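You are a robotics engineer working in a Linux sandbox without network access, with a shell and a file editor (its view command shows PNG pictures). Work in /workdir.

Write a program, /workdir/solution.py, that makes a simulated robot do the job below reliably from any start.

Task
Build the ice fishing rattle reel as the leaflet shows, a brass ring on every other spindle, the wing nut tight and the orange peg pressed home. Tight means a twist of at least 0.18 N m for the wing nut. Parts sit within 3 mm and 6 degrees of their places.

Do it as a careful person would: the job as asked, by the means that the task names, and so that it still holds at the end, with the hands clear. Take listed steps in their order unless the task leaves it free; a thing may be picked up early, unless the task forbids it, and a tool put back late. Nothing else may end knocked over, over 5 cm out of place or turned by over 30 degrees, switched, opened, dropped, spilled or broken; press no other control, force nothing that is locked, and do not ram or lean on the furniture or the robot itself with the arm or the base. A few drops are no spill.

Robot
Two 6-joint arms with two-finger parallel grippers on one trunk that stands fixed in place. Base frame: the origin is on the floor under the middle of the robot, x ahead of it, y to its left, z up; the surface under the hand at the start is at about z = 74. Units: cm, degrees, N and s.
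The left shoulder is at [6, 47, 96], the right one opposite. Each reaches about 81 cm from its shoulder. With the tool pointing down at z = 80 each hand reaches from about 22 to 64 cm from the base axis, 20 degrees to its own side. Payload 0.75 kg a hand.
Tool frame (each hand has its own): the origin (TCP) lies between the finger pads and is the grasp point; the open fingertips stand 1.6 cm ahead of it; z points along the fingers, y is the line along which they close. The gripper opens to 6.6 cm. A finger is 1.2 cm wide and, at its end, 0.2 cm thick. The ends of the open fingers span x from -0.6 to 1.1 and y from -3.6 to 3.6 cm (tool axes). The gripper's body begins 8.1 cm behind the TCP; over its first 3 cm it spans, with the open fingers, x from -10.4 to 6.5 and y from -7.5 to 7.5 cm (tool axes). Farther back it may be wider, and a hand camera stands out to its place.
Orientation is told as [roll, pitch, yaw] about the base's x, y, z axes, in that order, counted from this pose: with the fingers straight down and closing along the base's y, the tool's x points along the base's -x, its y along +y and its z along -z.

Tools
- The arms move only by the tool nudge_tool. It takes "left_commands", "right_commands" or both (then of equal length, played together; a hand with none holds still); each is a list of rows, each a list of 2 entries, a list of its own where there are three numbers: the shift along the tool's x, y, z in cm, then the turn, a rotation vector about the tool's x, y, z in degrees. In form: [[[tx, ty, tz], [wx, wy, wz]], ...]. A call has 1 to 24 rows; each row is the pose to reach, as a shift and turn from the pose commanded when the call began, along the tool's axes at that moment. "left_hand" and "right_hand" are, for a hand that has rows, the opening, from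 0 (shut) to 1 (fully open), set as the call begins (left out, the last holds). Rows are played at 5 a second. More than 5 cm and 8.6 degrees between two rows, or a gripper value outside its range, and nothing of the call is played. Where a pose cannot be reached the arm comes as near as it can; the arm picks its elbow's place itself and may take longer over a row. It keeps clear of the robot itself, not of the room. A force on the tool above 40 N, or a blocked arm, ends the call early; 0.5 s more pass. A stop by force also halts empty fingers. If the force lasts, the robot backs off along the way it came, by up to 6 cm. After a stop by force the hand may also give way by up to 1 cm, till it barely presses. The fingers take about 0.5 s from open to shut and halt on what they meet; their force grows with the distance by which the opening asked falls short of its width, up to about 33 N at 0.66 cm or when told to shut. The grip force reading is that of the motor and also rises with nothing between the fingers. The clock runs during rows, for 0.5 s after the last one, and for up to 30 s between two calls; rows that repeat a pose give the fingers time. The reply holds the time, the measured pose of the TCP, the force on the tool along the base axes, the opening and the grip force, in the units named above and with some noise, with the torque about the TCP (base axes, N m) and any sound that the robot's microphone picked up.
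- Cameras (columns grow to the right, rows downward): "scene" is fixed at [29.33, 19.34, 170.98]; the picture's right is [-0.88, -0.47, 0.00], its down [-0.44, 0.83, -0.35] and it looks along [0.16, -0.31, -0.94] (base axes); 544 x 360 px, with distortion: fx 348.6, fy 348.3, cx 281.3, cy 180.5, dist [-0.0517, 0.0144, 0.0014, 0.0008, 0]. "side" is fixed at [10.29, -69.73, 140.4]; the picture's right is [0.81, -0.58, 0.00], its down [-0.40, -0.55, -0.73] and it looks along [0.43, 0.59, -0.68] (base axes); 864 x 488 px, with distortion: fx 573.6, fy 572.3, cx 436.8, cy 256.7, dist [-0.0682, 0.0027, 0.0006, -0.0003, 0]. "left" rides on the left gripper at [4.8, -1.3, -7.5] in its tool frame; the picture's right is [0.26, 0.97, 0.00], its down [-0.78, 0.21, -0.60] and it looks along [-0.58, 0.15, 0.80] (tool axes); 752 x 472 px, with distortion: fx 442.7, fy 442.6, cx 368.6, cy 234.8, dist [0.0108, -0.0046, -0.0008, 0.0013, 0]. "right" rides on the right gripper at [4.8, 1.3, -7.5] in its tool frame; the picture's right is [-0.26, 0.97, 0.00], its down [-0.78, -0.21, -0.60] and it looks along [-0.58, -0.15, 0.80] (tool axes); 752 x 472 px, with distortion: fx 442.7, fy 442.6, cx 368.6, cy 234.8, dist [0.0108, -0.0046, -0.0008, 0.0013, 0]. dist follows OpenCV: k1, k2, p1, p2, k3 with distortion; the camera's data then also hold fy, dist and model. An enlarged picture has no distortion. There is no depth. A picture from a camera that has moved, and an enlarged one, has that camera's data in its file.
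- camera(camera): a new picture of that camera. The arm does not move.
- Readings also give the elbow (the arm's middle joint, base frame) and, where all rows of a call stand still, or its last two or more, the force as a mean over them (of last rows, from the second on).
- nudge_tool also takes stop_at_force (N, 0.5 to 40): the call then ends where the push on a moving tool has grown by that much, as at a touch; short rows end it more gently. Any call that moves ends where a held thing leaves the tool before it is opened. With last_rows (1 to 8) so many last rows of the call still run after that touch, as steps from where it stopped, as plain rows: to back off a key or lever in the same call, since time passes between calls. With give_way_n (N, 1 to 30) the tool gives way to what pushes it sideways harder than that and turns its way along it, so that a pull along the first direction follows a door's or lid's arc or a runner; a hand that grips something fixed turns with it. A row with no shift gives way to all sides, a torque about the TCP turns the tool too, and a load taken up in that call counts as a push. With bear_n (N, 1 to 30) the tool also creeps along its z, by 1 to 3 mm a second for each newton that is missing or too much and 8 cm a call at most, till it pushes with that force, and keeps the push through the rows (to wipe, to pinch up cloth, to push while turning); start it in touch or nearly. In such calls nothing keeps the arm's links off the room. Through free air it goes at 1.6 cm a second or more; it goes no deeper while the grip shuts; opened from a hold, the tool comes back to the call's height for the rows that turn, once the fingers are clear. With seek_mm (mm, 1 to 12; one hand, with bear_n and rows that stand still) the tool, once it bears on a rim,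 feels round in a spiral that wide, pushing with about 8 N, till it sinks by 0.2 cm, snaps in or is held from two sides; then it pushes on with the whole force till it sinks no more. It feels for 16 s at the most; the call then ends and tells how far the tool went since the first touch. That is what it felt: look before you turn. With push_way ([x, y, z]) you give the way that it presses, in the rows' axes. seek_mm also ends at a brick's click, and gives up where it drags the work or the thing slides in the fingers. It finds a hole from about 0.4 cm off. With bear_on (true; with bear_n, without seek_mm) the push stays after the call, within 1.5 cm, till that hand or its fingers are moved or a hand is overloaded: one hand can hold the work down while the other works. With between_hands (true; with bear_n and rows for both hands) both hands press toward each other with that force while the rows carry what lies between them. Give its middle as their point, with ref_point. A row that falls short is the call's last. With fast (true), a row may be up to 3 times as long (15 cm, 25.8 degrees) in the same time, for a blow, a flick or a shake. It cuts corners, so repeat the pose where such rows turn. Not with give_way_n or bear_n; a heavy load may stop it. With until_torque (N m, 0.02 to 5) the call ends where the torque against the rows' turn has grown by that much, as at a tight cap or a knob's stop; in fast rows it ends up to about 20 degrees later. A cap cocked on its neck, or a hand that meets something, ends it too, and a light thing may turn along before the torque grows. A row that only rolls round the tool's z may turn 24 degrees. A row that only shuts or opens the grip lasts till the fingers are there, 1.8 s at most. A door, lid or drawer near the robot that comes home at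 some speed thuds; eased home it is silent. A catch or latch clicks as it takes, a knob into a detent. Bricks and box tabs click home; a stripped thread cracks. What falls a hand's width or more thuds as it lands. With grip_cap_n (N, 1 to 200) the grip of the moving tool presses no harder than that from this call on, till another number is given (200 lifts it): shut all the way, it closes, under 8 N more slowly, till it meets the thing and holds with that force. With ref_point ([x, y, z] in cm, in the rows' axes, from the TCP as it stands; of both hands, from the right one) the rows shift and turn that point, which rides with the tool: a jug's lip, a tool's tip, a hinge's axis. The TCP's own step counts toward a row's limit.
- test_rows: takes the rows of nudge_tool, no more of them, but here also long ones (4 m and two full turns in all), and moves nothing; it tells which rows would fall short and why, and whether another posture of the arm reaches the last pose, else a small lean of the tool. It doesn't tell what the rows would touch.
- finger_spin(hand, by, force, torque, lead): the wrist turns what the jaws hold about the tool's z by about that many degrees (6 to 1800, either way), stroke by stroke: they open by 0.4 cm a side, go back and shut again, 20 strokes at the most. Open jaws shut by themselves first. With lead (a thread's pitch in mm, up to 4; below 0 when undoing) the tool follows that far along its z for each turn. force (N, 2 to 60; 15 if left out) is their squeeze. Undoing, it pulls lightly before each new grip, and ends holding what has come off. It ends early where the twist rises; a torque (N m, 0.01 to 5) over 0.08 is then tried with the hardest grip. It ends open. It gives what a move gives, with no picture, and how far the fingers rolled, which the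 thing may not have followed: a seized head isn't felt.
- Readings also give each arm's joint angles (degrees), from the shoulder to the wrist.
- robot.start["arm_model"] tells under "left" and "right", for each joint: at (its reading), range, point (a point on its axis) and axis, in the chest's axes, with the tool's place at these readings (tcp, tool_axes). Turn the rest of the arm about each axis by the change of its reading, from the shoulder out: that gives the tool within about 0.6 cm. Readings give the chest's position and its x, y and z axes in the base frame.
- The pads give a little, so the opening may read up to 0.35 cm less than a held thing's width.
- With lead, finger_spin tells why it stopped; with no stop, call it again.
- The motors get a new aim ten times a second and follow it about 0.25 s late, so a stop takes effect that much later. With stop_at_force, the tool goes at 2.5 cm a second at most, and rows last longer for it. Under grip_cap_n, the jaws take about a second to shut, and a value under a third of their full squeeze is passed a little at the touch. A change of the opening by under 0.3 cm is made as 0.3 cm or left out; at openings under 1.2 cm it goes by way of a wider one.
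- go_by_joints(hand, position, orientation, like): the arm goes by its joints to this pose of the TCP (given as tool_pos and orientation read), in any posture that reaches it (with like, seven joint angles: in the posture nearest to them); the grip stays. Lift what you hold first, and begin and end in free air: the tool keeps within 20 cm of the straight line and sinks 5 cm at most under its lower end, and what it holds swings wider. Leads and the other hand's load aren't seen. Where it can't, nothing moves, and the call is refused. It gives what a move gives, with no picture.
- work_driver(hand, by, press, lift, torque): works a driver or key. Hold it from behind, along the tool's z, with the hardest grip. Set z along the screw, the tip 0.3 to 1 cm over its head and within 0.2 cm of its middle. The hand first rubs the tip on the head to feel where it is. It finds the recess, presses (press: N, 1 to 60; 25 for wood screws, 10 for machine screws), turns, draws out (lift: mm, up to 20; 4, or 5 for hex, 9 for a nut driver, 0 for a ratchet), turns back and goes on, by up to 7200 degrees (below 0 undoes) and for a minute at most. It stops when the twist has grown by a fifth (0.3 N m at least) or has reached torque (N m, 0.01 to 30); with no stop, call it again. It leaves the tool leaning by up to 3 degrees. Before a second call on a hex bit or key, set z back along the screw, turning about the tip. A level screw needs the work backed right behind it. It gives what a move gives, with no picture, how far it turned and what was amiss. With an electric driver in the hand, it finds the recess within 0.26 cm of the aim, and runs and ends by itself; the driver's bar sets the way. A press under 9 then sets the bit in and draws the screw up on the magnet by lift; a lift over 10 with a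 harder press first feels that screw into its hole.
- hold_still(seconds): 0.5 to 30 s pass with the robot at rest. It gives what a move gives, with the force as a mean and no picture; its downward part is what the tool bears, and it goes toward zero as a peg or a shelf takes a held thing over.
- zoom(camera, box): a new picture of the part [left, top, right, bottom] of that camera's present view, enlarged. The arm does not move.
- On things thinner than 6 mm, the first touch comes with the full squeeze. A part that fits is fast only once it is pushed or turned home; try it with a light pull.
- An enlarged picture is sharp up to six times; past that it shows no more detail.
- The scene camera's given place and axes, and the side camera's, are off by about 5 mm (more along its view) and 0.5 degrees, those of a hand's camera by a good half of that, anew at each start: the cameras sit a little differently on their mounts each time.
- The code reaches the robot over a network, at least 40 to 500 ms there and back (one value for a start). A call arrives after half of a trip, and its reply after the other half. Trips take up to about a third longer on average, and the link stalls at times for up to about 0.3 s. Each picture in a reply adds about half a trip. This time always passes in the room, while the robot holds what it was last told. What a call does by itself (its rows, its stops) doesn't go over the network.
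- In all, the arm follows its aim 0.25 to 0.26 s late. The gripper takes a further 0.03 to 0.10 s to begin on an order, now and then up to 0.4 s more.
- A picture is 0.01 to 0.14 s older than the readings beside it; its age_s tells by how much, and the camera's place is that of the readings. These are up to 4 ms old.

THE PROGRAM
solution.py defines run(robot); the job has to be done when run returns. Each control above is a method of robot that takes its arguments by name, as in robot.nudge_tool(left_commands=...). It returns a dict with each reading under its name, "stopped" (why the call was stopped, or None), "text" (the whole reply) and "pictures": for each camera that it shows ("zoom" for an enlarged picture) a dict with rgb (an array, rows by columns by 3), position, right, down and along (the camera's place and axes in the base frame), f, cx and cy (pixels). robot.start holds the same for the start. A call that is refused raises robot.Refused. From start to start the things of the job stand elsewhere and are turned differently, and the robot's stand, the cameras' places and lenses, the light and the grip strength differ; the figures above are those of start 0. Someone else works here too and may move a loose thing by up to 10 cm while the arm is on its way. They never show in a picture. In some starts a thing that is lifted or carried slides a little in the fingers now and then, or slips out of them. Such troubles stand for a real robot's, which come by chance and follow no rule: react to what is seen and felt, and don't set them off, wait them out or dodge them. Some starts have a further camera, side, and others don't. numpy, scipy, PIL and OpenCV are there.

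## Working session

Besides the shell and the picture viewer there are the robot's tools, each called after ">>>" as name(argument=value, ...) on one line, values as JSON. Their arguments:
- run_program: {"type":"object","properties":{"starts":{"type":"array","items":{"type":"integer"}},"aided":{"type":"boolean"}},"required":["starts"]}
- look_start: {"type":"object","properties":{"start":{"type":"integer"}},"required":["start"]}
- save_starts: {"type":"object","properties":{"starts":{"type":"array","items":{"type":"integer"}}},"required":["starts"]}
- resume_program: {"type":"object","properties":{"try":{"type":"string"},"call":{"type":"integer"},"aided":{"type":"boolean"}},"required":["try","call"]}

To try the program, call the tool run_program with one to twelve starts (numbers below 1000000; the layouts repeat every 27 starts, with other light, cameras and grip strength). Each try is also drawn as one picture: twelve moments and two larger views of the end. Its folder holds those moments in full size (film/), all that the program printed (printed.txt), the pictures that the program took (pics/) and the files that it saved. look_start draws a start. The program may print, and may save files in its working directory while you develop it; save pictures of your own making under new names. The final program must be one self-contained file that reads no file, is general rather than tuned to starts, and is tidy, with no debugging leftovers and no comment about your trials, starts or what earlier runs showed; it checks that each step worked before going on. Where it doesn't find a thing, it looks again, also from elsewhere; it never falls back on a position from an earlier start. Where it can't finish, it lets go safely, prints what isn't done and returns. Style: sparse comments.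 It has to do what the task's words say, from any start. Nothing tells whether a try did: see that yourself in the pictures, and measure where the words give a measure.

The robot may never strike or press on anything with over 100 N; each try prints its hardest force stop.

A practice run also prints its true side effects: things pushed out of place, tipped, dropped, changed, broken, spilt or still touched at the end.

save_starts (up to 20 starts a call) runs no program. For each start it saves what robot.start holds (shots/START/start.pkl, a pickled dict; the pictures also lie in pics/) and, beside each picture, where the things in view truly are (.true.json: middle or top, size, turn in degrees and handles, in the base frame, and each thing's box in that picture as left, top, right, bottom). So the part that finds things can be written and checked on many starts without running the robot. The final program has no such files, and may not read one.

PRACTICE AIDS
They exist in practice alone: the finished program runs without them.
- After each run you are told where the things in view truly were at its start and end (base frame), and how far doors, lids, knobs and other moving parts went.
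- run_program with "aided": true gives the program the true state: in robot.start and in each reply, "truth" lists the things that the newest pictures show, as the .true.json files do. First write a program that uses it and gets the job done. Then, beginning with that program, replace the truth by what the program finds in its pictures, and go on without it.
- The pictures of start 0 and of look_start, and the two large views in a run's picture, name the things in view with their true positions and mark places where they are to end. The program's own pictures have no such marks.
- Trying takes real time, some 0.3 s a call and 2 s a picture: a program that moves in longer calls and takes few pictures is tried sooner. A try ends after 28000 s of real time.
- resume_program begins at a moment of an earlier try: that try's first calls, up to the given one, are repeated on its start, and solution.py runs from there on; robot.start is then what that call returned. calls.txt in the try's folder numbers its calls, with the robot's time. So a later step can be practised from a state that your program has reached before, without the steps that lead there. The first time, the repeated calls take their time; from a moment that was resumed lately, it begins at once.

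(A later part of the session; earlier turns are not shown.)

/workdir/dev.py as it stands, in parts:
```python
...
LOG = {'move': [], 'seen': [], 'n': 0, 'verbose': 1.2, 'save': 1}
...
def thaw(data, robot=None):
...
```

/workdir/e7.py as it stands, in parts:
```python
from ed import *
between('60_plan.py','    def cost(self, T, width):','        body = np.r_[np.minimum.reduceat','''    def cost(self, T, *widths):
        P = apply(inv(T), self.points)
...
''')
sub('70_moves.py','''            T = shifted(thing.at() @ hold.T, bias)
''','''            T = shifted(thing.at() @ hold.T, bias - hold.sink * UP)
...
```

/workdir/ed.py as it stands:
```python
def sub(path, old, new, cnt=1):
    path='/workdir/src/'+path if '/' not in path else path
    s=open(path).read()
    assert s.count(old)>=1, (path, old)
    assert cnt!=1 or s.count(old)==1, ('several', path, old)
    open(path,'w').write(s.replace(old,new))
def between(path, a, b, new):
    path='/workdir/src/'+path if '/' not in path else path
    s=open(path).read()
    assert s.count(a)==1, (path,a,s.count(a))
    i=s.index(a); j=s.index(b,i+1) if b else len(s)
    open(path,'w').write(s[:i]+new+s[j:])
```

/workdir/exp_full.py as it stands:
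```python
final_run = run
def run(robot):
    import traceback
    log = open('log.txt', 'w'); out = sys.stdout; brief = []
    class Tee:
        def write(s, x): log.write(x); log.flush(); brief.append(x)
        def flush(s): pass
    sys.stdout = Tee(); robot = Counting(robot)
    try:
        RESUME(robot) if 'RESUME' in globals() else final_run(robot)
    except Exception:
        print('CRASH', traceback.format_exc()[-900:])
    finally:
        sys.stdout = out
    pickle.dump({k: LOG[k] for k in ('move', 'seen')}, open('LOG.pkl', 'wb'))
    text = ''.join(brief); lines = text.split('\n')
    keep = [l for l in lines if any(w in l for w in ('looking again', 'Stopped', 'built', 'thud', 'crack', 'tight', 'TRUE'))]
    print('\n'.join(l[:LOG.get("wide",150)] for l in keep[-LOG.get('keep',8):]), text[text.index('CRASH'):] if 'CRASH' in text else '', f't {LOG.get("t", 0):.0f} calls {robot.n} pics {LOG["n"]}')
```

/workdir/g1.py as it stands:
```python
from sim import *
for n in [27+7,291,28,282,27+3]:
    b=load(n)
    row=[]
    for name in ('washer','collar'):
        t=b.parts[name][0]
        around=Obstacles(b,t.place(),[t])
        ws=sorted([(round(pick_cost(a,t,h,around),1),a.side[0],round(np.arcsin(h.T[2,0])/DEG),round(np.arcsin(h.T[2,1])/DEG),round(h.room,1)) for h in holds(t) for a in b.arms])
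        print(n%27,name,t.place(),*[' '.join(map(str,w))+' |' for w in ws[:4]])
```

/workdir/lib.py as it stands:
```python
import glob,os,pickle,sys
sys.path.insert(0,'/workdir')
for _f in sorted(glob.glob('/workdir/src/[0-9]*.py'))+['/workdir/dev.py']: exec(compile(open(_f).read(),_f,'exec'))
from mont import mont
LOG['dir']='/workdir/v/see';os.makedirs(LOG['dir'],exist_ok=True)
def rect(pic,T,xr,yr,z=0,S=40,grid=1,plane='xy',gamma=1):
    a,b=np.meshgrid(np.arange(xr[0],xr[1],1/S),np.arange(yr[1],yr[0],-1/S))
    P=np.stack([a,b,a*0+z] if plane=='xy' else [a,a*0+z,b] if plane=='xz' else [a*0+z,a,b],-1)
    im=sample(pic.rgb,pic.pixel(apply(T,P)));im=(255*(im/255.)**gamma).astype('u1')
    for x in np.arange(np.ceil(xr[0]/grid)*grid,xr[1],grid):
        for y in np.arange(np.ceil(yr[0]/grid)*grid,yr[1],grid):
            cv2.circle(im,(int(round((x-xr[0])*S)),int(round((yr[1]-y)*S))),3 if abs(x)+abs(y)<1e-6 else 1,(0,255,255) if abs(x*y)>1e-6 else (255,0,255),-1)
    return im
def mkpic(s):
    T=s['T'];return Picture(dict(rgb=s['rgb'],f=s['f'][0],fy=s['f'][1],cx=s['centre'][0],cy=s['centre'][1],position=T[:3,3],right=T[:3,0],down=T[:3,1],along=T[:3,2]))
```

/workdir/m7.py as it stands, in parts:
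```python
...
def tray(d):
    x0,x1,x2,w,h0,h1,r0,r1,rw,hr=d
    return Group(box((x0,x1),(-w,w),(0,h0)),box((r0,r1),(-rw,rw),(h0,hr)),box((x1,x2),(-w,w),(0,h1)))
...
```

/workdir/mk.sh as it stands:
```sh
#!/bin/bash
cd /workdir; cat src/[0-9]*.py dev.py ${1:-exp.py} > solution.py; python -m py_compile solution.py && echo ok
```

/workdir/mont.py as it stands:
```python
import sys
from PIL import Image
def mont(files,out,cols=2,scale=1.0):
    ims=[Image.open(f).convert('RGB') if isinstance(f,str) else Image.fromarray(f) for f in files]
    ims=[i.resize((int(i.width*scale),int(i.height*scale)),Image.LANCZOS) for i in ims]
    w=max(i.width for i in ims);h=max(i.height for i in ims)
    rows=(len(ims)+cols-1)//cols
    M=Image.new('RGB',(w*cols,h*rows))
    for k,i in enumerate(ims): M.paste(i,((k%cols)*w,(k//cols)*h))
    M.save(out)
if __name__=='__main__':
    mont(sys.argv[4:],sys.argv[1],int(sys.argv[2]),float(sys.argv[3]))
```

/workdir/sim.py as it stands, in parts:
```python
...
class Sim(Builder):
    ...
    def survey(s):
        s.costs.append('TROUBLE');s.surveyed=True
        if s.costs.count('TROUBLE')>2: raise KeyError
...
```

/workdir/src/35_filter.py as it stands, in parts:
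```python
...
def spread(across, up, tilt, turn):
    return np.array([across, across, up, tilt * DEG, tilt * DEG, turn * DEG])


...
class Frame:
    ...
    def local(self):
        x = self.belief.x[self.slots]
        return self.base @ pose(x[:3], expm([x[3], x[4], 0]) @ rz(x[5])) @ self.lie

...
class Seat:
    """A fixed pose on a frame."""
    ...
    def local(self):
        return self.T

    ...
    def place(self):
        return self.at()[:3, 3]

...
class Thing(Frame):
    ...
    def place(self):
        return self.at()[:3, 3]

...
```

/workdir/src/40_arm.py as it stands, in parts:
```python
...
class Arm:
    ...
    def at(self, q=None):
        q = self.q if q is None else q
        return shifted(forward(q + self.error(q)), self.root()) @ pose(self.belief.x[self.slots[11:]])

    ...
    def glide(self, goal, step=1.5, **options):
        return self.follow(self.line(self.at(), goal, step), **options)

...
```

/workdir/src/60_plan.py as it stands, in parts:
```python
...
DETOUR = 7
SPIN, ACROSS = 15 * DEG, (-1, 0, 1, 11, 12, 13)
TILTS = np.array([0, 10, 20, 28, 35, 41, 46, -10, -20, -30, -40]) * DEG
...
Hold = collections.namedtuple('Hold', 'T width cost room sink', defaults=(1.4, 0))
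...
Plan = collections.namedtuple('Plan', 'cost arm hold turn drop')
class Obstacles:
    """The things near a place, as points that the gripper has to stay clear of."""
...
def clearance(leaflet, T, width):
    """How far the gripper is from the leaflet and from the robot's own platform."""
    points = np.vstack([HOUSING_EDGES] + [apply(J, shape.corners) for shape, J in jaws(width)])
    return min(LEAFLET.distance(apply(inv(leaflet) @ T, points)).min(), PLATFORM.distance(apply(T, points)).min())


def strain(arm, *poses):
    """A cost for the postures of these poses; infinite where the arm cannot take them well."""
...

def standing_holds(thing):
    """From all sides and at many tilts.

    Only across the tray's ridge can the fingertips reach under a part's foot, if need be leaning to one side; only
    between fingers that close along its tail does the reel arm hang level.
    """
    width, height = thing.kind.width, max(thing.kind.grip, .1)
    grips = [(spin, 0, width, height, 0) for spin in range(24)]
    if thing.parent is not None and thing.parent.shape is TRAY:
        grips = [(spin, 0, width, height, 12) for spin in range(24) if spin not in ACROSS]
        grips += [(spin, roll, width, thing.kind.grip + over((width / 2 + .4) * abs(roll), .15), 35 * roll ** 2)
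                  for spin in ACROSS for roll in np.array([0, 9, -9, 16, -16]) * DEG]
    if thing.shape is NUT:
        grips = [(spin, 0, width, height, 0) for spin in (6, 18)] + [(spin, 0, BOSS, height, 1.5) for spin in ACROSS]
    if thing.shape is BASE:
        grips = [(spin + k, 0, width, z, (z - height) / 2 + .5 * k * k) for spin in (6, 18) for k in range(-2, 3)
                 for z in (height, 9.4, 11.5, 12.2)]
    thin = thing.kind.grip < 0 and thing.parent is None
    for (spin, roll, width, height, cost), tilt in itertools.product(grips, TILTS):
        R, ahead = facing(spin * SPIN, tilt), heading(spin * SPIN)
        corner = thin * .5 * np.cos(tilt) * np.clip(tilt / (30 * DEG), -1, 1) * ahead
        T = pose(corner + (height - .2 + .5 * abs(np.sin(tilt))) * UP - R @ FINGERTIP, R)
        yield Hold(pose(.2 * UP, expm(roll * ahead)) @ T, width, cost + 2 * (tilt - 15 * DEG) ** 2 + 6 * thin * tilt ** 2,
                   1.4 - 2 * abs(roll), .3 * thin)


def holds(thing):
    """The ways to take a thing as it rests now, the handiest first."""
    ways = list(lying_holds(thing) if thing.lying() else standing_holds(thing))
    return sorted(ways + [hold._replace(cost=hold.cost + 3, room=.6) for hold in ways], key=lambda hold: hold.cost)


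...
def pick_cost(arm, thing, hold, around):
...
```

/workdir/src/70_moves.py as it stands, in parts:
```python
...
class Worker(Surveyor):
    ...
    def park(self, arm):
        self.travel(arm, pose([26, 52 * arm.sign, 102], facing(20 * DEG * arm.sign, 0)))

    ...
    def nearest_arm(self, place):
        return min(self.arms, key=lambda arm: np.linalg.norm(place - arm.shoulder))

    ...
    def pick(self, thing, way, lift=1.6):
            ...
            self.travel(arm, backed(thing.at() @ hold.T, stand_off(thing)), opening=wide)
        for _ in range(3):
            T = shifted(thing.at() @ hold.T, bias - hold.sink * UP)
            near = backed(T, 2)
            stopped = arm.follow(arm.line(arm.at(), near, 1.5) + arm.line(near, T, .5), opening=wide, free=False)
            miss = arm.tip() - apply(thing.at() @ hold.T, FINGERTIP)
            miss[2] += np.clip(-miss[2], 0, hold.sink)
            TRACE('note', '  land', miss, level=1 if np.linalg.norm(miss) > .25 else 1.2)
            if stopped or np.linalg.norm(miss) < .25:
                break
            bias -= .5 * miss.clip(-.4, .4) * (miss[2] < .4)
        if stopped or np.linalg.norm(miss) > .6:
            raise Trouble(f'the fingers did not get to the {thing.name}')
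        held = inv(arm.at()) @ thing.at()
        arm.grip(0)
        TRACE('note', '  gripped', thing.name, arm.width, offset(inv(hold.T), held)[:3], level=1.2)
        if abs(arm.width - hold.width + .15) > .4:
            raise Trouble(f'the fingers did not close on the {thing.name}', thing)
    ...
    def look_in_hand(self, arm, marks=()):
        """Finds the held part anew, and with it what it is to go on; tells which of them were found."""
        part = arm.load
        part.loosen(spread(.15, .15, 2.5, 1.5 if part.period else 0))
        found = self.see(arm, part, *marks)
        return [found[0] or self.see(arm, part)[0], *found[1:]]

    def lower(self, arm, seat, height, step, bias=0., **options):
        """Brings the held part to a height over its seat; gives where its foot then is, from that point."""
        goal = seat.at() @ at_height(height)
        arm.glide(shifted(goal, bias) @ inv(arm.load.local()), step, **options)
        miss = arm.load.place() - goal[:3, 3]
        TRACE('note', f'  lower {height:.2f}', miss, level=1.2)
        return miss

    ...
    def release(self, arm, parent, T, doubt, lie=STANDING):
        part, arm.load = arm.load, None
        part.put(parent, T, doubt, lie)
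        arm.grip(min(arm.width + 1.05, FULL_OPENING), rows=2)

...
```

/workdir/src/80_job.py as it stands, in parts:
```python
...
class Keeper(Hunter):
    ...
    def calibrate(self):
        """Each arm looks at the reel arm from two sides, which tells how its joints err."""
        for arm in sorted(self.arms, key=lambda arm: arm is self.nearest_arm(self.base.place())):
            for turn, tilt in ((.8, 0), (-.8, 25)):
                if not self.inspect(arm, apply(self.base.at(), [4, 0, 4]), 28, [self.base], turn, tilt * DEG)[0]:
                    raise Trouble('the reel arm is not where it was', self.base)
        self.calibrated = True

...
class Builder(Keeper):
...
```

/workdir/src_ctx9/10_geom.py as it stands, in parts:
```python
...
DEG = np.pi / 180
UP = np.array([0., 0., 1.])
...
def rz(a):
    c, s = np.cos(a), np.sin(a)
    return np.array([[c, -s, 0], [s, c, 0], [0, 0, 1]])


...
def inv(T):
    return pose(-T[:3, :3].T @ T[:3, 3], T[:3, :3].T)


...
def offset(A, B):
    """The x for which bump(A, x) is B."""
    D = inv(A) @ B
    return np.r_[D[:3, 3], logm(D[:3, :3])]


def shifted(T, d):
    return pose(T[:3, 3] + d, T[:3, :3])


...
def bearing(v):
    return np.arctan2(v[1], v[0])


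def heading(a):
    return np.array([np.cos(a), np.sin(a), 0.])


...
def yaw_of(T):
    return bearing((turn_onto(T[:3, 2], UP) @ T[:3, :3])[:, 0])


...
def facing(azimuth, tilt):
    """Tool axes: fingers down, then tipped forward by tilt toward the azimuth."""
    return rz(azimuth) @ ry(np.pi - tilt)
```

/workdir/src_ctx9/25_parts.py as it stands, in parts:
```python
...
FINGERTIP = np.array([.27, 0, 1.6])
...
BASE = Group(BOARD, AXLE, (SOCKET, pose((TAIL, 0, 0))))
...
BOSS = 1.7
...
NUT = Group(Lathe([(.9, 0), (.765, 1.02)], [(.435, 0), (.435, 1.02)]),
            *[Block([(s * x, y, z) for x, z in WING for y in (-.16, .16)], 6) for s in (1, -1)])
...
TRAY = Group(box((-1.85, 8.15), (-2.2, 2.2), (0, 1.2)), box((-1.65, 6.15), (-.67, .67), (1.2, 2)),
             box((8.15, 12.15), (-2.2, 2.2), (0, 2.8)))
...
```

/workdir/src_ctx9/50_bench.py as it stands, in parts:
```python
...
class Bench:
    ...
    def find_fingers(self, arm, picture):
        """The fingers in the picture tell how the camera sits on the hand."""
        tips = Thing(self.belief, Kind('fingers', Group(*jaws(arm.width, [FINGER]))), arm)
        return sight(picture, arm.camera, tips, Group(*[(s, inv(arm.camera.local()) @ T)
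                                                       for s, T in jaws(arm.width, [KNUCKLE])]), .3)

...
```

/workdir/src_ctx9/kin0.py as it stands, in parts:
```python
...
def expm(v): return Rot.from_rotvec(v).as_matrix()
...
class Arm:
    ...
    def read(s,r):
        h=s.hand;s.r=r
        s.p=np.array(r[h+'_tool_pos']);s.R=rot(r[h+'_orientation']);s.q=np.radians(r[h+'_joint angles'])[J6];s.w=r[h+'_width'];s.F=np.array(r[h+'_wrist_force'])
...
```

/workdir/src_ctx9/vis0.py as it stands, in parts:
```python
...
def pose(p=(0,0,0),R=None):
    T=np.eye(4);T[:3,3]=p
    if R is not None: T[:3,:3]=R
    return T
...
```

```bash
cd /workdir && cat > e1.py <<'EOF'
from ed import *
sub('60_plan.py','''        corner = thin * .5 * np.cos(tilt) * np.clip(tilt / (30 * DEG), -1, 1) * ahead
''','''        shallow = min(thin + 10 * roll ** 2, 1)
        corner = shallow * .5 * np.cos(tilt) * np.clip(tilt / (30 * DEG), -1, 1) * ahead
''')
sub('60_plan.py','+ 6 * thin * tilt ** 2,','+ 6 * shallow * tilt ** 2,')
EOF
PYTHONPATH=/workdir python e1.py; python g1.py; cat > exp_roll.py <<'EOF'

def RESUME(robot):
    b=Builder(robot)
    for arm in b.arms: b.find_fingers(arm,arm.first);b.park(arm)
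    b.survey();b.calibrate();LOG['keep']=40
    rng=np.random.default_rng(int(abs(b.arms[0].first.T[0,3])*1e5))
    for k in range(10):
        part=b.parts[['washer','collar'][k%2]][0]
        try:
            if not b.surveyed: b.survey()
            around=Obstacles(b,part.place(),[part])
            ways=[(pick_cost(a,part,h,around)+2*rng.random()+3*(abs(h.T[2,1])<.05),a,h) for h in holds(part) if h.cost<6 for a in [b.nearest_arm(part.place())]]
            c,arm,hold=min(ways,key=lambda w:w[0]);on=part.parent is not None
            if c==np.inf: continue
            b.pick(part,Plan(0,arm,hold,0,0));w=arm.width
            arm.glide(shifted(arm.at(),2*UP));ok=b.look_in_hand(arm)
            x=offset(inv(hold.T),part.local());robot.hold_still(seconds=6);b.look_in_hand(arm,[b.tray]);y=offset(inv(hold.T),part.local())
            print('TRUE',part.name[:3],'tilt %.0f roll %.0f'%tuple(np.arcsin(hold.T[2,:2])/DEG),w,ok[0],x[:3],(x[3:5]/DEG).round(0),(y[3:5]/DEG).round(0),b.tray.place()[:2],round(yaw_of(b.tray.at())/DEG))
            seat=Seat(b.tray,pose(part.home.T[:3,3],rz(yaw_of(inv(b.tray.at())@part.at()))))
            b.lower(arm,seat,.6,.5,free=False);b.lower(arm,seat,.08,.3,free=False)
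            b.release(arm,b.tray,part.home.T,spread(.15,.02,.1,0));arm.glide(shifted(arm.at(),3*UP),.8,free=False)
        except Trouble as t:
            print('TRUE fail',t,'tilt %.0f roll %.0f'%tuple(np.arcsin(hold.T[2,:2])/DEG),arm.width);b.surveyed=False;b.suspect=t.suspect
EOF
cat exp_roll.py exp_full.py > exp.py; ./mk.sh
```

```text
7 washer [ 25.51 -10.16  76.  ] 3.5 l -28 -9 1.1 | 3.6 r -20 9 1.1 | 3.7 l -35 -9 1.1 | 3.7 r -28 9 1.1 |
7 collar [ 25.51 -14.66  76.  ] 4.2 r 20 9 1.1 | 4.3 l -35 -9 1.1 | 4.3 r 30 9 1.1 | 4.4 l -40 -9 1.1 |
21 washer [ 24.16 -22.5   76.  ] 6.3 r 19 16 0.8 | 6.4 r -19 -16 0.8 | 6.4 r -19 16 0.8 | 6.5 r 10 16 0.8 |
21 collar [ 24.12 -27.    76.  ] 6.8 r 19 16 0.8 | 6.9 r -19 -16 0.8 | 7.0 r -27 -16 0.8 | 7.2 r 10 16 0.8 |
1 washer [ 26.05 -10.88  76.  ] 3.0 l -41 0 1.4 | 3.2 l -46 0 1.4 | 3.3 l -28 -9 1.1 | 3.5 l -35 -9 1.1 |
1 collar [ 26.02 -15.38  76.  ] 4.1 r -10 9 1.1 | 4.5 r 10 9 1.1 | 5.0 r 10 -9 1.1 | 5.0 r 20 9 1.1 |
12 washer [ 26.37 -14.73  76.  ] 2.9 r -10 9 1.1 | 3.0 r -20 9 1.1 | 3.0 r 20 0 1.4 | 3.3 r 10 9 1.1 |
12 collar [ 25.78 -19.2   76.  ] 4.2 r -20 9 1.1 | 4.2 r 10 9 1.1 | 4.4 r -10 9 1.1 | 4.5 r -28 9 1.1 |
3 washer [ 27.21 -12.53  76.  ] 1.8 l -28 0 1.4 | 1.9 r 10 0 1.4 | 2.0 l -35 0 1.4 | 2.1 l -41 0 1.4 |
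3 collar [ 26.43 -16.96  76.  ] 2.6 r 20 0 1.4 | 3.0 r 30 0 1.4 | 3.1 r 10 9 1.1 | 3.2 r -10 9 1.1 |
ok
```

>>> run_program(starts=[318,304,309])

```text
start 318: the program ran to its end; ended at 55 s after 21 calls; force stops 0; side effects: none; picture: runs/052_start318/film.png
truly, at the start (base frame, cm): reel arm middle [41.2, 2.9, 80.5], turned -174.0 degrees; nylon spacer middle [28.7, -13.1, 74.6], turned -30.0 degrees; reel disc middle [38.9, 17.8, 75.2], turned -89.0 degrees; reel disc middle [53.7, 23.1, 75.2], turned 99.0 degrees; hub sleeve middle [25.0, 3.2, 75.6], turned -147.0 degrees; cage spindle middle [42.1, -19.7, 78.5], turned -99.0 degrees; cage spindle middle [46.4, -20.4, 78.5], turned -99.0 degrees; cage spindle middle [41.5, -23.6, 78.5], turned -99.0 degrees; cage spindle middle [45.8, -24.3, 78.5], turned -99.0 degrees; cage spindle middle [40.8, -27.6, 78.5], turned -99.0 degrees; cage spindle middle [45.2, -28.3, 78.5], turned -99.0 degrees; rattle ring middle [28.2, -17.9, 74.6], turned -6.0 degrees; rattle ring middle [44.3, -12.8, 74.6], turned -154.0 degrees; rattle ring middle [25.6, -45.4, 74.6], turned -120.0 degrees; drag washer middle [23.1, -22.6, 76.2], turned -91.0 degrees; steel collar middle [23.0, -27.1, 76.2], turned -91.0 degrees
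truly, at the end (base frame, cm): reel arm middle [41.2, 2.9, 80.5], turned -174.0 degrees; nylon spacer middle [28.7, -13.1, 74.6], turned -30.0 degrees; reel disc middle [38.9, 17.8, 75.2], turned -89.0 degrees; reel disc middle [53.7, 23.1, 75.2], turned 99.0 degrees; hub sleeve middle [25.0, 3.2, 75.6], turned -147.0 degrees; cage spindle middle [42.1, -19.7, 78.5], turned -99.0 degrees; cage spindle middle [46.4, -20.4, 78.5], turned -99.0 degrees; cage spindle middle [41.5, -23.6, 78.5], turned -99.0 degrees; cage spindle middle [45.8, -24.3, 78.5], turned -99.0 degrees; cage spindle middle [40.8, -27.6, 78.5], turned -99.0 degrees; cage spindle middle [45.2, -28.3, 78.5], turned -99.0 degrees; rattle ring middle [28.2, -17.9, 74.6], turned -6.0 degrees; rattle ring middle [44.3, -12.8, 74.6], turned -154.0 degrees; rattle ring middle [25.6, -45.4, 74.6], turned -120.0 degrees; drag washer middle [23.1, -22.6, 76.2], turned -91.0 degrees; steel collar middle [23.0, -27.1, 76.2], turned -91.0 degrees
  t 55 calls 21 pics 6

start 304: the program ran to its end; ended at 382 s after 164 calls; force stops 0; side effects: none; picture: runs/052_start304/film.png
truly, at the start (base frame, cm): reel arm middle [47.4, 13.6, 80.5], turned -65.0 degrees; nylon spacer middle [22.5, 9.4, 74.6], turned -77.0 degrees; reel disc middle [27.8, 33.8, 75.2], turned 14.0 degrees; reel disc middle [48.2, 42.6, 75.2], turned -10.0 degrees; hub sleeve middle [32.7, -7.3, 75.6], turned 103.0 degrees; cage spindle middle [36.2, -14.6, 78.5], turned -89.0 degrees; cage spindle middle [40.6, -14.5, 78.5], turned -89.0 degrees; cage spindle middle [36.3, -18.6, 78.5], turned -89.0 degrees; cage spindle middle [40.7, -18.5, 78.5], turned -89.0 degrees; cage spindle middle [36.3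, -22.6, 78.5], turned -89.0 degrees; cage spindle middle [40.7, -22.5, 78.5], turned -89.0 degrees; rattle ring middle [25.2, 19.4, 74.6], turned -157.0 degrees; rattle ring middle [47.1, -11.3, 74.6], turned 27.0 degrees; rattle ring middle [28.3, -1.7, 74.6], turned 72.0 degrees; drag washer middle [25.8, -8.7, 76.2], turned -89.0 degrees; steel collar middle [25.8, -13.2, 76.2], turned -89.0 degrees
truly, at the end (base frame, cm): reel arm middle [47.4, 13.6, 80.5], turned -65.0 degrees; nylon spacer middle [22.5, 9.4, 74.6], turned -77.0 degrees; reel disc middle [27.8, 33.8, 75.2], turned 14.0 degrees; reel disc middle [48.2, 42.6, 75.2], turned -10.0 degrees; hub sleeve middle [32.7, -7.3, 75.6], turned 103.0 degrees; cage spindle middle [36.2, -14.6, 78.5], turned -89.0 degrees; cage spindle middle [40.6, -14.5, 78.5], turned -89.0 degrees; cage spindle middle [36.3, -18.6, 78.5], turned -89.0 degrees; cage spindle middle [40.7, -18.5, 78.5], turned -89.0 degrees; cage spindle middle [36.3, -22.6, 78.5], turned -89.0 degrees; cage spindle middle [40.7, -22.5, 78.5], turned -89.0 degrees; rattle ring middle [25.2, 19.4, 74.6], turned -157.0 degrees; rattle ring middle [47.1, -11.3, 74.6], turned 27.0 degrees; rattle ring middle [28.3, -1.7, 74.6], turned 72.0 degrees; drag washer middle [26.8, -8.0, 76.2], turned -92.0 degrees; steel collar middle [26.5, -12.6, 76.2], turned -92.0 degrees
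TRUE was tilt -20 roll 9 2.59 True [-0.01  0.02  0.1 ] [2. 1.] [2. 1.] [25.61 -8.94] -89
TRUE col tilt -28 roll -9 2.05 True [ 0.15 -0.01  0.05] [1. 0.] [ 0. -0.] [25.74 -8.68] -89
TRUE was tilt -28 roll 9 2.59 True [0.02 0.01 0.06] [0. 0.] [0. 0.] [25.99 -8.44] -89
TRUE col tilt 10 roll 9 2.05 True [ 0.06 -0.01  0.05] [0. 1.] [0. 1.] [26.05 -8.46] -90
TRUE was tilt -28 roll 9 2.59 True [-0.01  0.    0.05] [ 1. -0.] [ 1. -0.] [26.05 -8.48] -90
TRUE col tilt 20 roll 9 2.05 True [ 0.06 -0.    0.07] [-0.  0.] [-0.  2.] [26.25 -8.35] -91
TRUE was tilt -20 roll 9 2.59 True [0.11 0.03 0.04] [-0. -1.] [-0. -1.] [26.25 -8.38] -91
TRUE col tilt -20 roll -9 2.09 True [0.12 0.02 0.05] [0. 0.] [0. 0.] [26.23 -8.43] -91
TRUE was tilt -10 roll 9 2.59 True [0.05 0.02 0.06] [ 1. -0.] [ 2. -0.] [26.22 -8.44] -91
TRUE col tilt 30 roll 9 2.05 True [ 0.13 -0.02  0.05] [ 0. -1.] [-0. -1.] [26.24 -8.42] -91  t 382 calls 164 pics 36

start 309: the program ran to its end; ended at 363 s after 158 calls; force stops 0; side effects: none; picture: runs/052_start309/film.png
truly, at the start (base frame, cm): reel arm middle [36.5, -1.0, 80.5], turned 90.0 degrees; nylon spacer middle [37.7, -19.8, 74.6], turned 123.0 degrees; reel disc middle [28.3, 24.0, 75.2], turned -160.0 degrees; reel disc middle [48.4, 25.1, 75.2], turned 155.0 degrees; hub sleeve middle [48.9, 13.1, 75.6], turned -166.0 degrees; cage spindle middle [46.4, -23.7, 78.5], turned -63.0 degrees; cage spindle middle [50.3, -21.7, 78.5], turned -63.0 degrees; cage spindle middle [48.2, -27.2, 78.5], turned -63.0 degrees; cage spindle middle [52.1, -25.2, 78.5], turned -63.0 degrees; cage spindle middle [50.1, -30.8, 78.5], turned -63.0 degrees; cage spindle middle [54.0, -28.8, 78.5], turned -63.0 degrees; rattle ring middle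 [50.5, -9.0, 74.6], turned -62.0 degrees; rattle ring middle [28.9, -34.7, 74.6], turned -108.0 degrees; rattle ring middle [47.7, -47.3, 74.6], turned 151.0 degrees; drag washer middle [26.9, -15.2, 76.2], turned -97.0 degrees; steel collar middle [26.3, -19.7, 76.2], turned -97.0 degrees
truly, at the end (base frame, cm): reel arm middle [36.5, -1.0, 80.5], turned 90.0 degrees; nylon spacer middle [37.7, -19.8, 74.6], turned 123.0 degrees; reel disc middle [28.3, 24.0, 75.2], turned -160.0 degrees; reel disc middle [48.4, 25.1, 75.2], turned 155.0 degrees; hub sleeve middle [48.9, 13.1, 75.6], turned -166.0 degrees; cage spindle middle [46.4, -23.7, 78.5], turned -63.0 degrees; cage spindle middle [50.3, -21.7, 78.5], turned -63.0 degrees; cage spindle middle [48.2, -27.2, 78.5], turned -63.0 degrees; cage spindle middle [52.1, -25.2, 78.5], turned -63.0 degrees; cage spindle middle [50.1, -30.8, 78.5], turned -63.0 degrees; cage spindle middle [54.0, -28.8, 78.5], turned -63.0 degrees; rattle ring middle [50.5, -9.0, 74.6], turned -62.0 degrees; rattle ring middle [28.9, -34.7, 74.6], turned -108.0 degrees; rattle ring middle [47.7, -47.3, 74.6], turned 151.0 degrees; drag washer middle [26.8, -14.6, 76.2], turned -95.0 degrees; steel collar middle [26.2, -19.0, 76.2], turned -97.0 degrees
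TRUE was tilt 10 roll 9 2.66 True [0.03 0.02 0.09] [1. 1.] [1. 1.] [ 27.12 -14.71] -97
TRUE col tilt -10 roll 9 2.04 True [0.09 0.05 0.08] [ 0. -0.] [ 0. -0.] [ 27.12 -14.69] -98
TRUE was tilt 10 roll 9 2.6 True [0.03 0.02 0.06] [0. 1.] [0. 1.] [ 27.21 -14.56] -98
TRUE col tilt -10 roll 9 2.04 True [0.08 0.05 0.08] [ 1. -0.] [ 1. -0.] [ 27.16 -14.45] -98
TRUE was tilt 10 roll 9 2.6 True [0.1  0.04 0.04] [0. 1.] [0. 1.] [ 27.27 -14.34] -98
TRUE col tilt -10 roll 9 2.04 True [0.13 0.05 0.04] [ 1. -0.] [ 1. -0.] [ 27.07 -14.27] -97
TRUE was tilt -10 roll 9 2.6 True [ 0.17 -0.05 -0.05] [ 1. -0.] [ 1. -0.] [ 27.06 -14.31] -96
TRUE col tilt -20 roll 9 2.04 True [0.18 0.06 0.04] [-0. -0.] [-0. -0.] [ 27.1  -14.29] -97
TRUE was tilt -0 roll 9 2.6 True [ 0.03  0.01 -0.04] [0. 1.] [1. 0.] [ 27.08 -14.28] -96
TRUE col tilt -0 roll 9 2.09 True [0.12 0.02 0.07] [ 0. -0.] [ 0. -0.] [ 26.86 -14.26] -96  t 363 calls 158 pics 36
```

```bash
cd /workdir && grep -n "== call\|MOUNT washer" runs/050_start318/log.txt | sed -n '17,26p'; sed -n 120,160p dev.py; cat c1.py | head -30
```

```text
134:== call 219 t 491 pic 46 mount ring
145:== call 236 t 530 pic 49 audit
147:== call 238 t 533 pic 50 mount disc
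161:== call 257 t 577 pic 54 mount washer
162:MOUNT washer (23,-23) r tilt 41 w 2.8+1.4 hc 6.4 drop 0 cost 9.4
166:== call 263 t 623 pic 55 survey
174:== call 286 t 670 pic 61 audit
175:== call 286 t 670 pic 61 mount washer
177:== call 286 t 670 pic 61 survey
179:== call 299 t 718 pic 62 settle_reel
                for k, v in globals().items():
                    if v is o: return ('g', k)
    f = io.BytesIO(); P(f).dump(obj)
    return f.getvalue()
class Fake:
    def __init__(s, start=None): s.start = start
def thaw(data, robot=None):
    class U(pickle.Unpickler):
        def persistent_load(s, p):
            if p[0] == 'pic':
                T = p[5]
                return Picture(dict(rgb=cv2.imdecode(np.frombuffer(p[1], 'u1'), 1), f=p[2][0], fy=p[2][1], cx=p[3][0], cy=p[3][1], dist=p[4], position=T[:3, 3], right=T[:3, 0], down=T[:3, 1], along=T[:3, 2]))
            return (robot or Fake()) if p[0] == 'robot' else globals()[p[1]] if p[0] == 'g' else KINDS[p[1]]
    obj = U(io.BytesIO(data)).load()
    for b in obj:
        for a in getattr(b, 'arms', []) if isinstance(b, Bench) else []: a.pair = b.arms
    return obj
def checkpoint(obj, robot, name):
    open(f'ck_{name}.pkl', 'wb').write(freeze((robot.n, LOG['n'], obj)))
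    print('CK', name, robot.n)
def restore(path, robot):
    robot.n, LOG['n'], obj = thaw(open(path, 'rb').read(), robot)
    return obj
plain_read = Bench.read
def read_and_keep(self, picture, camera, things):
    firsts = [a.first for a in self.arms]; replies = [a.reply for a in self.arms]
    for a in self.arms: a.first = None; a.reply = {k: v for k, v in a.reply.items() if k != 'pictures'}
    data = freeze((self, picture, camera, things)) if LOG['save'] else None
    for a, f, r in zip(self.arms, firsts, replies): a.first, a.reply = f, r
    LOG['odd'] = False
    out = plain_read(self, picture, camera, things)
    if data and (LOG['odd'] or LOG['save'] > 1): open(f'pre{picture.n:03d}.pkl', 'wb').write(data)
    return out
Bench.read = read_and_keep
from lib import *
def ld(n):
    s=pickle.load(open(f'over/{n}.pkl','rb'));T=s['T']
    return Picture(dict(rgb=s['rgb'],f=s['f'][0],cx=s['centre'][0],cy=s['centre'][1],position=T[:3,3],right=T[:3,0],down=T[:3,1],along=T[:3,2]))
NS=sorted(int(f[5:-4]) for f in glob.glob('over/[0-9]*.pkl'))
if __name__=='__main__':
  stats={};crops=[]
  for n in NS:
    pic=ld(n);L=np.log(cv2.GaussianBlur(pic.rgb,(0,0),.8).astype('f4')+6)
    tab=np.median(L[200:650,300:1100].reshape(-1,3),0);c=L-tab
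    small=cv2.resize(pic.rgb,None,fx=.125,fy=.125,interpolation=cv2.INTER_AREA)
    bg=np.log(cv2.resize(cv2.medianBlur(small,31),tuple(pic.size)).astype('f4')+6)
    F=np.dstack([c[...,0]-c[...,1],c[...,0]-c[...,2],(L-bg).mean(2)])
    print(n,np.exp(tab)-6,pic.T[:3,3],round(pic.floor(),2))
    for t in truth(n%27):
        nm=t['name'].split()[1];cc=np.array(t['centre']);a=t['yaw']*DEG
        if nm=='arm': cc=cc-5.85*heading(a);nm='reel arm'
        T=inv(pic.T)@upright(cc[0],cc[1],t['foot_top_z'][0],a);sh=KINDS[nm].shape
        S=np.diag(spread(.8,.02,.1,2)**2);r=pic.search(sh,[T],Group(),20)
        if not r: continue
        T2,info,share=pic.fit(sh,r[0][1],T,S,Group())
        r_={'spacer':.8,'sleeve':.9,'ring':1,'disc':3,'reel arm':3,'washer':.9,'collar':.8,'spindle':.3}[nm];z={'reel arm':2,'disc':1,'spindle':3}.get(nm) or sh.high
        uv=pic.pixel(apply(T2,[r_*heading(a)+z*UP for a in np.arange(12)*np.pi/6]))
        stats.setdefault(nm,[]).append(np.r_[np.median(sample(F,uv[None])[0],0),share,np.linalg.norm(offset(T,T2)[:2])])
  for k,v in stats.items(): print(k,len(v),'mean',np.mean(v,0),'min',np.min(v,0),'max',np.max(v,0))
```

```bash
cd /workdir && cat > g2.py <<'EOF'
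from lib import *
LOG['save']=0
_,_,b=thaw(open('runs/050_start318/ck_257.pkl','rb').read())
for name in ('washer','collar'):
    t=b.parts[name][0];around=Obstacles(b,t.place(),[t]);arm=b.arms[1]
    print(name,t.place(),yaw_of(t.at())/DEG)
    ws=[]
    for h in holds(t):
        if h.room<.7: continue
        T=t.at()@h.T
        ws.append((round(pick_cost(arm,t,h,around),1),round(bearing(h.T[:3,1])/DEG-90),round(np.arcsin(h.T[2,0])/DEG),round(np.arcsin(h.T[2,1])/DEG),round(clearance(b.leaflet.at(),T,4),1),round(strain(arm,T),1),round(h.cost,1)))
    print(*sorted(ws)[:8],sep='\n')
    print('rolled:',*sorted([w for w in ws if w[6]<11],key=lambda w:-w[4])[:6],sep='\n')
EOF
python g2.py
```

```text
washer [ 22.66 -22.59  76.  ] -91.02339804542093
(np.float64(14.4), -90, -20, 0, np.float64(3.4), np.float64(0.7), np.float64(12.0))
(np.float64(14.5), -90, -28, 0, np.float64(3.8), np.float64(0.7), np.float64(12.1))
(np.float64(14.6), -105, -20, 0, np.float64(2.4), np.float64(0.6), np.float64(12.0))
(np.float64(14.7), -90, -35, 0, np.float64(3.9), np.float64(0.7), np.float64(12.2))
(np.float64(14.8), -75, -20, 0, np.float64(2.6), np.float64(0.7), np.float64(12.0))
(np.float64(14.9), -105, -28, 0, np.float64(3.3), np.float64(0.7), np.float64(12.1))
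(np.float64(15.0), -240, 30, 0, np.float64(2.6), np.float64(0.0), np.float64(13.2))
(np.float64(15.0), -90, -41, 0, np.float64(3.9), np.float64(0.8), np.float64(12.4))
rolled:
(np.float64(inf), -15, -44, -16, np.float64(0.7), np.float64(1.3), np.float64(6.3))
(np.float64(inf), -15, -39, -16, np.float64(0.6), np.float64(1.1), np.float64(5.5))
(np.float64(inf), -195, 38, 16, np.float64(0.6), np.float64(0.0), np.float64(6.9))
(np.float64(inf), -15, -33, -16, np.float64(0.5), np.float64(1.0), np.float64(4.7))
(np.float64(inf), -195, 29, 16, np.float64(0.4), np.float64(0.0), np.float64(5.2))
(np.float64(inf), -165, -39, 16, np.float64(0.4), np.float64(0.8), np.float64(5.5))
collar [ 22.58 -27.08  76.  ] -91.02339804542093
(np.float64(14.4), -90, -20, 0, np.float64(3.4), np.float64(0.7), np.float64(12.0))
(np.float64(14.5), -120, -28, 0, np.float64(2.1), np.float64(0.7), np.float64(12.1))
(np.float64(14.5), -105, -20, 0, np.float64(2.3), np.float64(0.6), np.float64(12.0))
(np.float64(14.5), -90, -28, 0, np.float64(3.7), np.float64(0.7), np.float64(12.1))
(np.float64(14.6), -105, -28, 0, np.float64(3.3), np.float64(0.7), np.float64(12.1))
(np.float64(14.7), -120, -35, 0, np.float64(2.8), np.float64(0.8), np.float64(12.2))
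(np.float64(14.8), -105, -35, 0, np.float64(3.3), np.float64(0.8), np.float64(12.2))
(np.float64(14.9), -90, -35, 0, np.float64(3.8), np.float64(0.9), np.float64(12.2))
rolled:
(np.float64(inf), -15, -44, -16, np.float64(0.6), np.float64(1.0), np.float64(6.3))
(np.float64(inf), -15, -39, -16, np.float64(0.5), np.float64(0.9), np.float64(5.5))
(np.float64(inf), -195, 38, 16, np.float64(0.5), np.float64(0.0), np.float64(6.9))
(np.float64(inf), -15, -33, -16, np.float64(0.4), np.float64(0.8), np.float64(4.7))
(np.float64(inf), -195, 29, 16, np.float64(0.3), np.float64(0.0), np.float64(5.2))
(np.float64(inf), -165, -39, 16, np.float64(0.3), np.float64(1.1), np.float64(5.5))
```

```bash
cd /workdir && cat > e1.py <<'EOF'
from ed import *
between('60_plan.py','def standing_holds','def holds','''def standing_holds(thing):
    """From all sides and at many tilts.

    Across the tray's ridge the fingertips reach under a part's foot, if need be leaning to one side; at a slant they
    would twist the tray. Only between fingers that close along its tail does the reel arm hang level.
    """
    width, height = thing.kind.width, max(thing.kind.grip, .1)
    grips = [(spin, 0, width, height, 0) for spin in range(24)]
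    if thing.parent is not None and thing.parent.shape is TRAY:
        grips = [(spin, 0, width, height, 5) for spin in ALONG]
        grips += [(spin, roll * DEG, width, thing.kind.grip + .015 * abs(roll), .1 * abs(roll))
                  for spin in ACROSS for roll in (0, 9, -9)]
    if thing.shape is NUT:
        grips = [(spin, 0, width, height, 0) for spin in ALONG] + [(spin, 0, BOSS, height, 1.5) for spin in ACROSS]
    if thing.shape is BASE:
        grips = [(spin + k, 0, width, z, (z - height) / 2 + .5 * k * k) for spin in ALONG for k in range(-2, 3)
                 for z in (height, 9.4, 11.5, 12.2)]
    for (spin, roll, width, height, cost), tilt in itertools.product(grips, TILTS):
        R, ahead, thin = facing(spin * SPIN, tilt), heading(spin * SPIN), thing.kind.grip < 0 < height
        corner = thin * .5 * np.cos(tilt) * np.clip(tilt / (25 * DEG), -1, 1) * ahead
        T = pose(corner + (height + .5 * abs(np.sin(tilt))) * UP - R @ FINGERTIP, R)
        yield Hold(pose(R=expm(roll * ahead)) @ T, width, cost + 2 * (tilt - 15 * DEG) ** 2 + 6 * thin * tilt ** 2,
                   1.4 - 2 * abs(roll), thin * (.3 if thing.parent is None else .2))


''')
sub('60_plan.py','SPIN, ACROSS = 15 * DEG, (-1, 0, 1, 11, 12, 13)','SPIN, ACROSS, ALONG = 15 * DEG, (-1, 0, 1, 11, 12, 13), (6, 18)')
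sub('70_moves.py','''            if stopped or np.linalg.norm(miss) < .25:
''','''            if stopped or np.linalg.norm(miss) < .25 and miss[2] < (.08 if hold.sink else .25):
''')
EOF
PYTHONPATH=/workdir python e1.py; python g2.py | grep -v inf | head -20; sed -i 's/+3\*(abs(h.T\[2,1\])<.05),a,h) for h in holds(part) if h.cost<6/+9*(not h.sink),a,h) for h in holds(part) if h.cost<9/' exp_roll.py; cat exp_roll.py exp_full.py > exp.py; ./mk.sh
```

```text
washer [ 22.66 -22.59  76.  ] -91.02339804542093
(np.float64(8.4), -90, -20, 0, np.float64(3.1), np.float64(0.7), np.float64(5.7))
(np.float64(9.0), -90, -10, 0, np.float64(1.4), np.float64(0.6), np.float64(5.2))
(np.float64(9.5), -90, -28, 0, np.float64(3.4), np.float64(0.7), np.float64(6.5))
(np.float64(10.2), 90, 30, 0, np.float64(2.8), np.float64(0.1), np.float64(7.9))
(np.float64(10.5), -90, -35, 0, np.float64(3.5), np.float64(0.7), np.float64(7.5))
(np.float64(10.7), 90, 20, 0, np.float64(1.0), np.float64(0.1), np.float64(6.5))
(np.float64(12.4), 90, 40, 0, np.float64(3.6), np.float64(0.1), np.float64(9.8))
(np.float64(12.8), -90, -46, 0, np.float64(3.6), np.float64(0.8), np.float64(9.5))
rolled:
(np.float64(12.8), -90, -46, 0, np.float64(3.6), np.float64(0.8), np.float64(9.5))
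(np.float64(12.4), 90, 40, 0, np.float64(3.6), np.float64(0.1), np.float64(9.8))
(np.float64(10.5), -90, -35, 0, np.float64(3.5), np.float64(0.7), np.float64(7.5))
(np.float64(9.5), -90, -28, 0, np.float64(3.4), np.float64(0.7), np.float64(6.5))
(np.float64(8.4), -90, -20, 0, np.float64(3.1), np.float64(0.7), np.float64(5.7))
collar [ 22.58 -27.08  76.  ] -91.02339804542093
(np.float64(8.3), -90, -20, 0, np.float64(3.0), np.float64(0.7), np.float64(5.7))
(np.float64(9.0), -90, -10, 0, np.float64(1.4), np.float64(0.6), np.float64(5.2))
(np.float64(9.2), -90, -28, 0, np.float64(3.4), np.float64(0.7), np.float64(6.5))
(np.float64(9.8), 90, 30, 0, np.float64(2.7), np.float64(0.0), np.float64(7.9))
ok
```

>>> run_program(starts=[318,304])

```text
start 318: the program ran to its end; ended at 336 s after 157 calls; force stops 0; side effects: none; picture: runs/053_start318/film.png
truly, at the start (base frame, cm): reel arm middle [41.2, 2.9, 80.5], turned -174.0 degrees; nylon spacer middle [28.7, -13.1, 74.6], turned -30.0 degrees; reel disc middle [38.9, 17.8, 75.2], turned -89.0 degrees; reel disc middle [53.7, 23.1, 75.2], turned 99.0 degrees; hub sleeve middle [25.0, 3.2, 75.6], turned -147.0 degrees; cage spindle middle [42.1, -19.7, 78.5], turned -99.0 degrees; cage spindle middle [46.4, -20.4, 78.5], turned -99.0 degrees; cage spindle middle [41.5, -23.6, 78.5], turned -99.0 degrees; cage spindle middle [45.8, -24.3, 78.5], turned -99.0 degrees; cage spindle middle [40.8, -27.6, 78.5], turned -99.0 degrees; cage spindle middle [45.2, -28.3, 78.5], turned -99.0 degrees; rattle ring middle [28.2, -17.9, 74.6], turned -6.0 degrees; rattle ring middle [44.3, -12.8, 74.6], turned -154.0 degrees; rattle ring middle [25.6, -45.4, 74.6], turned -120.0 degrees; drag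 washer middle [23.1, -22.6, 76.2], turned -91.0 degrees; steel collar middle [23.0, -27.1, 76.2], turned -91.0 degrees
truly, at the end (base frame, cm): reel arm middle [41.2, 2.9, 80.5], turned -174.0 degrees; nylon spacer middle [28.7, -13.1, 74.6], turned -30.0 degrees; reel disc middle [38.9, 17.8, 75.2], turned -89.0 degrees; reel disc middle [53.7, 23.1, 75.2], turned 99.0 degrees; hub sleeve middle [25.0, 3.2, 75.6], turned -147.0 degrees; cage spindle middle [42.1, -19.7, 78.5], turned -99.0 degrees; cage spindle middle [46.4, -20.4, 78.5], turned -99.0 degrees; cage spindle middle [41.5, -23.6, 78.5], turned -99.0 degrees; cage spindle middle [45.8, -24.3, 78.5], turned -99.0 degrees; cage spindle middle [40.8, -27.6, 78.5], turned -99.0 degrees; cage spindle middle [45.2, -28.3, 78.5], turned -99.0 degrees; rattle ring middle [28.2, -17.9, 74.6], turned -6.0 degrees; rattle ring middle [44.3, -12.8, 74.6], turned -154.0 degrees; rattle ring middle [25.6, -45.4, 74.6], turned -120.0 degrees; drag washer middle [23.1, -19.5, 76.2], turned -92.0 degrees; steel collar middle [23.0, -24.1, 76.2], turned -90.0 degrees
TRUE was tilt -20 roll 0 2.66 True [ 0.01 -0.3   0.13] [-0. -0.] [-0. -0.] [ 22.51 -22.24] -91
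TRUE col tilt -20 roll 0 2.07 True [ 0.02 -0.1   0.16] [ 0. -0.] [0. 0.] [ 22.44 -21.91] -91
TRUE was tilt -20 roll 0 2.66 True [ 0.01 -0.13  0.13] [-0. -0.] [-0. -0.] [ 22.5  -21.27] -91
TRUE col tilt -20 roll 0 2.07 True [ 0.02 -0.09  0.17] [ 0. -1.] [ 0. -0.] [ 22.42 -20.94] -91
TRUE was tilt -20 roll 0 2.66 True [ 0.01 -0.16  0.13] [0. 0.] [0. 0.] [ 22.5  -20.56] -91
TRUE col tilt -20 roll 0 2.07 True [ 0.01 -0.24  0.15] [ 0. -0.] [0. 0.] [ 22.49 -20.62] -91
TRUE was tilt -20 roll 0 2.66 True [ 0.01 -0.23  0.13] [-0.  0.] [-0.  0.] [ 22.51 -20.24] -91
TRUE col tilt -20 roll 0 2.07 True [ 0.01 -0.1   0.16] [-0. -0.] [0. 0.] [ 22.55 -19.84] -91
TRUE was tilt -20 roll 0 2.66 True [ 0.01 -0.28  0.13] [-0. -0.] [-0. -0.] [ 22.53 -19.25] -91
TRUE col tilt -10 roll 0 2.07 True [-0.   -0.18  0.17] [-0.  0.] [-0.  0.] [ 22.36 -19.72] -91  t 336 calls 157 pics 36

start 304: the program ran to its end; ended at 370 s after 162 calls; force stops 0; side effects: none; picture: runs/053_start304/film.png
truly, at the start (base frame, cm): reel arm middle [47.4, 13.6, 80.5], turned -65.0 degrees; nylon spacer middle [22.5, 9.4, 74.6], turned -77.0 degrees; reel disc middle [27.8, 33.8, 75.2], turned 14.0 degrees; reel disc middle [48.2, 42.6, 75.2], turned -10.0 degrees; hub sleeve middle [32.7, -7.3, 75.6], turned 103.0 degrees; cage spindle middle [36.2, -14.6, 78.5], turned -89.0 degrees; cage spindle middle [40.6, -14.5, 78.5], turned -89.0 degrees; cage spindle middle [36.3, -18.6, 78.5], turned -89.0 degrees; cage spindle middle [40.7, -18.5, 78.5], turned -89.0 degrees; cage spindle middle [36.3, -22.6, 78.5], turned -89.0 degrees; cage spindle middle [40.7, -22.5, 78.5], turned -89.0 degrees; rattle ring middle [25.2, 19.4, 74.6], turned -157.0 degrees; rattle ring middle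 [47.1, -11.3, 74.6], turned 27.0 degrees; rattle ring middle [28.3, -1.7, 74.6], turned 72.0 degrees; drag washer middle [25.8, -8.7, 76.2], turned -89.0 degrees; steel collar middle [25.8, -13.2, 76.2], turned -89.0 degrees
truly, at the end (base frame, cm): reel arm middle [47.4, 13.6, 80.5], turned -65.0 degrees; nylon spacer middle [22.5, 9.4, 74.6], turned -77.0 degrees; reel disc middle [27.8, 33.8, 75.2], turned 14.0 degrees; reel disc middle [48.2, 42.6, 75.2], turned -10.0 degrees; hub sleeve middle [32.7, -7.3, 75.6], turned 103.0 degrees; cage spindle middle [36.2, -14.6, 78.5], turned -89.0 degrees; cage spindle middle [40.6, -14.5, 78.5], turned -89.0 degrees; cage spindle middle [36.3, -18.6, 78.5], turned -89.0 degrees; cage spindle middle [40.7, -18.5, 78.5], turned -89.0 degrees; cage spindle middle [36.3, -22.6, 78.5], turned -89.0 degrees; cage spindle middle [40.7, -22.5, 78.5], turned -89.0 degrees; rattle ring middle [25.2, 19.4, 74.6], turned -157.0 degrees; rattle ring middle [47.1, -11.3, 74.6], turned 27.0 degrees; rattle ring middle [28.3, -1.7, 74.6], turned 72.0 degrees; drag washer middle [25.8, -6.8, 76.2], turned -91.0 degrees; steel collar middle [25.9, -11.1, 76.2], turned -91.0 degrees
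TRUE was tilt 10 roll 0 2.66 True [ 0.01 -0.07  0.09] [ 1. -0.] [ 1. -0.] [25.64 -8.98] -89
TRUE col tilt -10 roll 0 2.09 True [ 0.02 -0.22  0.12] [-0. -0.] [-0. -0.] [25.67 -8.96] -89
TRUE was tilt 10 roll 0 2.66 True [ 0.01 -0.07  0.1 ] [ 1. -0.] [ 1. -0.] [25.66 -8.96] -89
TRUE col tilt -10 roll 0 2.09 True [ 0.02 -0.04  0.12] [-0. -0.] [-0. -0.] [25.6  -8.57] -89
TRUE was tilt -20 roll 0 2.66 True [ 0.02 -0.28  0.08] [-0. -0.] [-0. -1.] [25.74 -8.37] -89
TRUE col tilt -10 roll 0 2.09 True [ 0.02 -0.19  0.11] [ 0. -0.] [-0. -0.] [25.68 -8.03] -89
TRUE was tilt -20 roll 0 2.66 True [ 0.02 -0.26  0.08] [-0. -0.] [-0. -0.] [25.8  -7.85] -89
TRUE col tilt -10 roll 0 2.09 True [ 0.02 -0.12  0.12] [ 0. -0.] [-0. -0.] [25.71 -7.18] -88
TRUE was tilt 10 roll 0 2.66 True [ 0.01 -0.18  0.09] [ 1. -0.] [ 1. -0.] [25.76 -7.18] -89
TRUE col tilt 10 roll 0 2.09 True [ 0.   -0.02  0.11] [-0. -0.] [-0.  0.] [25.7  -7.03] -88  t 370 calls 162 pics 36
```

```bash
cd /workdir
cp exp_full.py exp.py; ./mk.sh; (OMP_NUM_THREADS=1 nohup python sim.py $(cat v/ns.txt) > v/sim.txt 2>&1 &)
```

```text
ok
```

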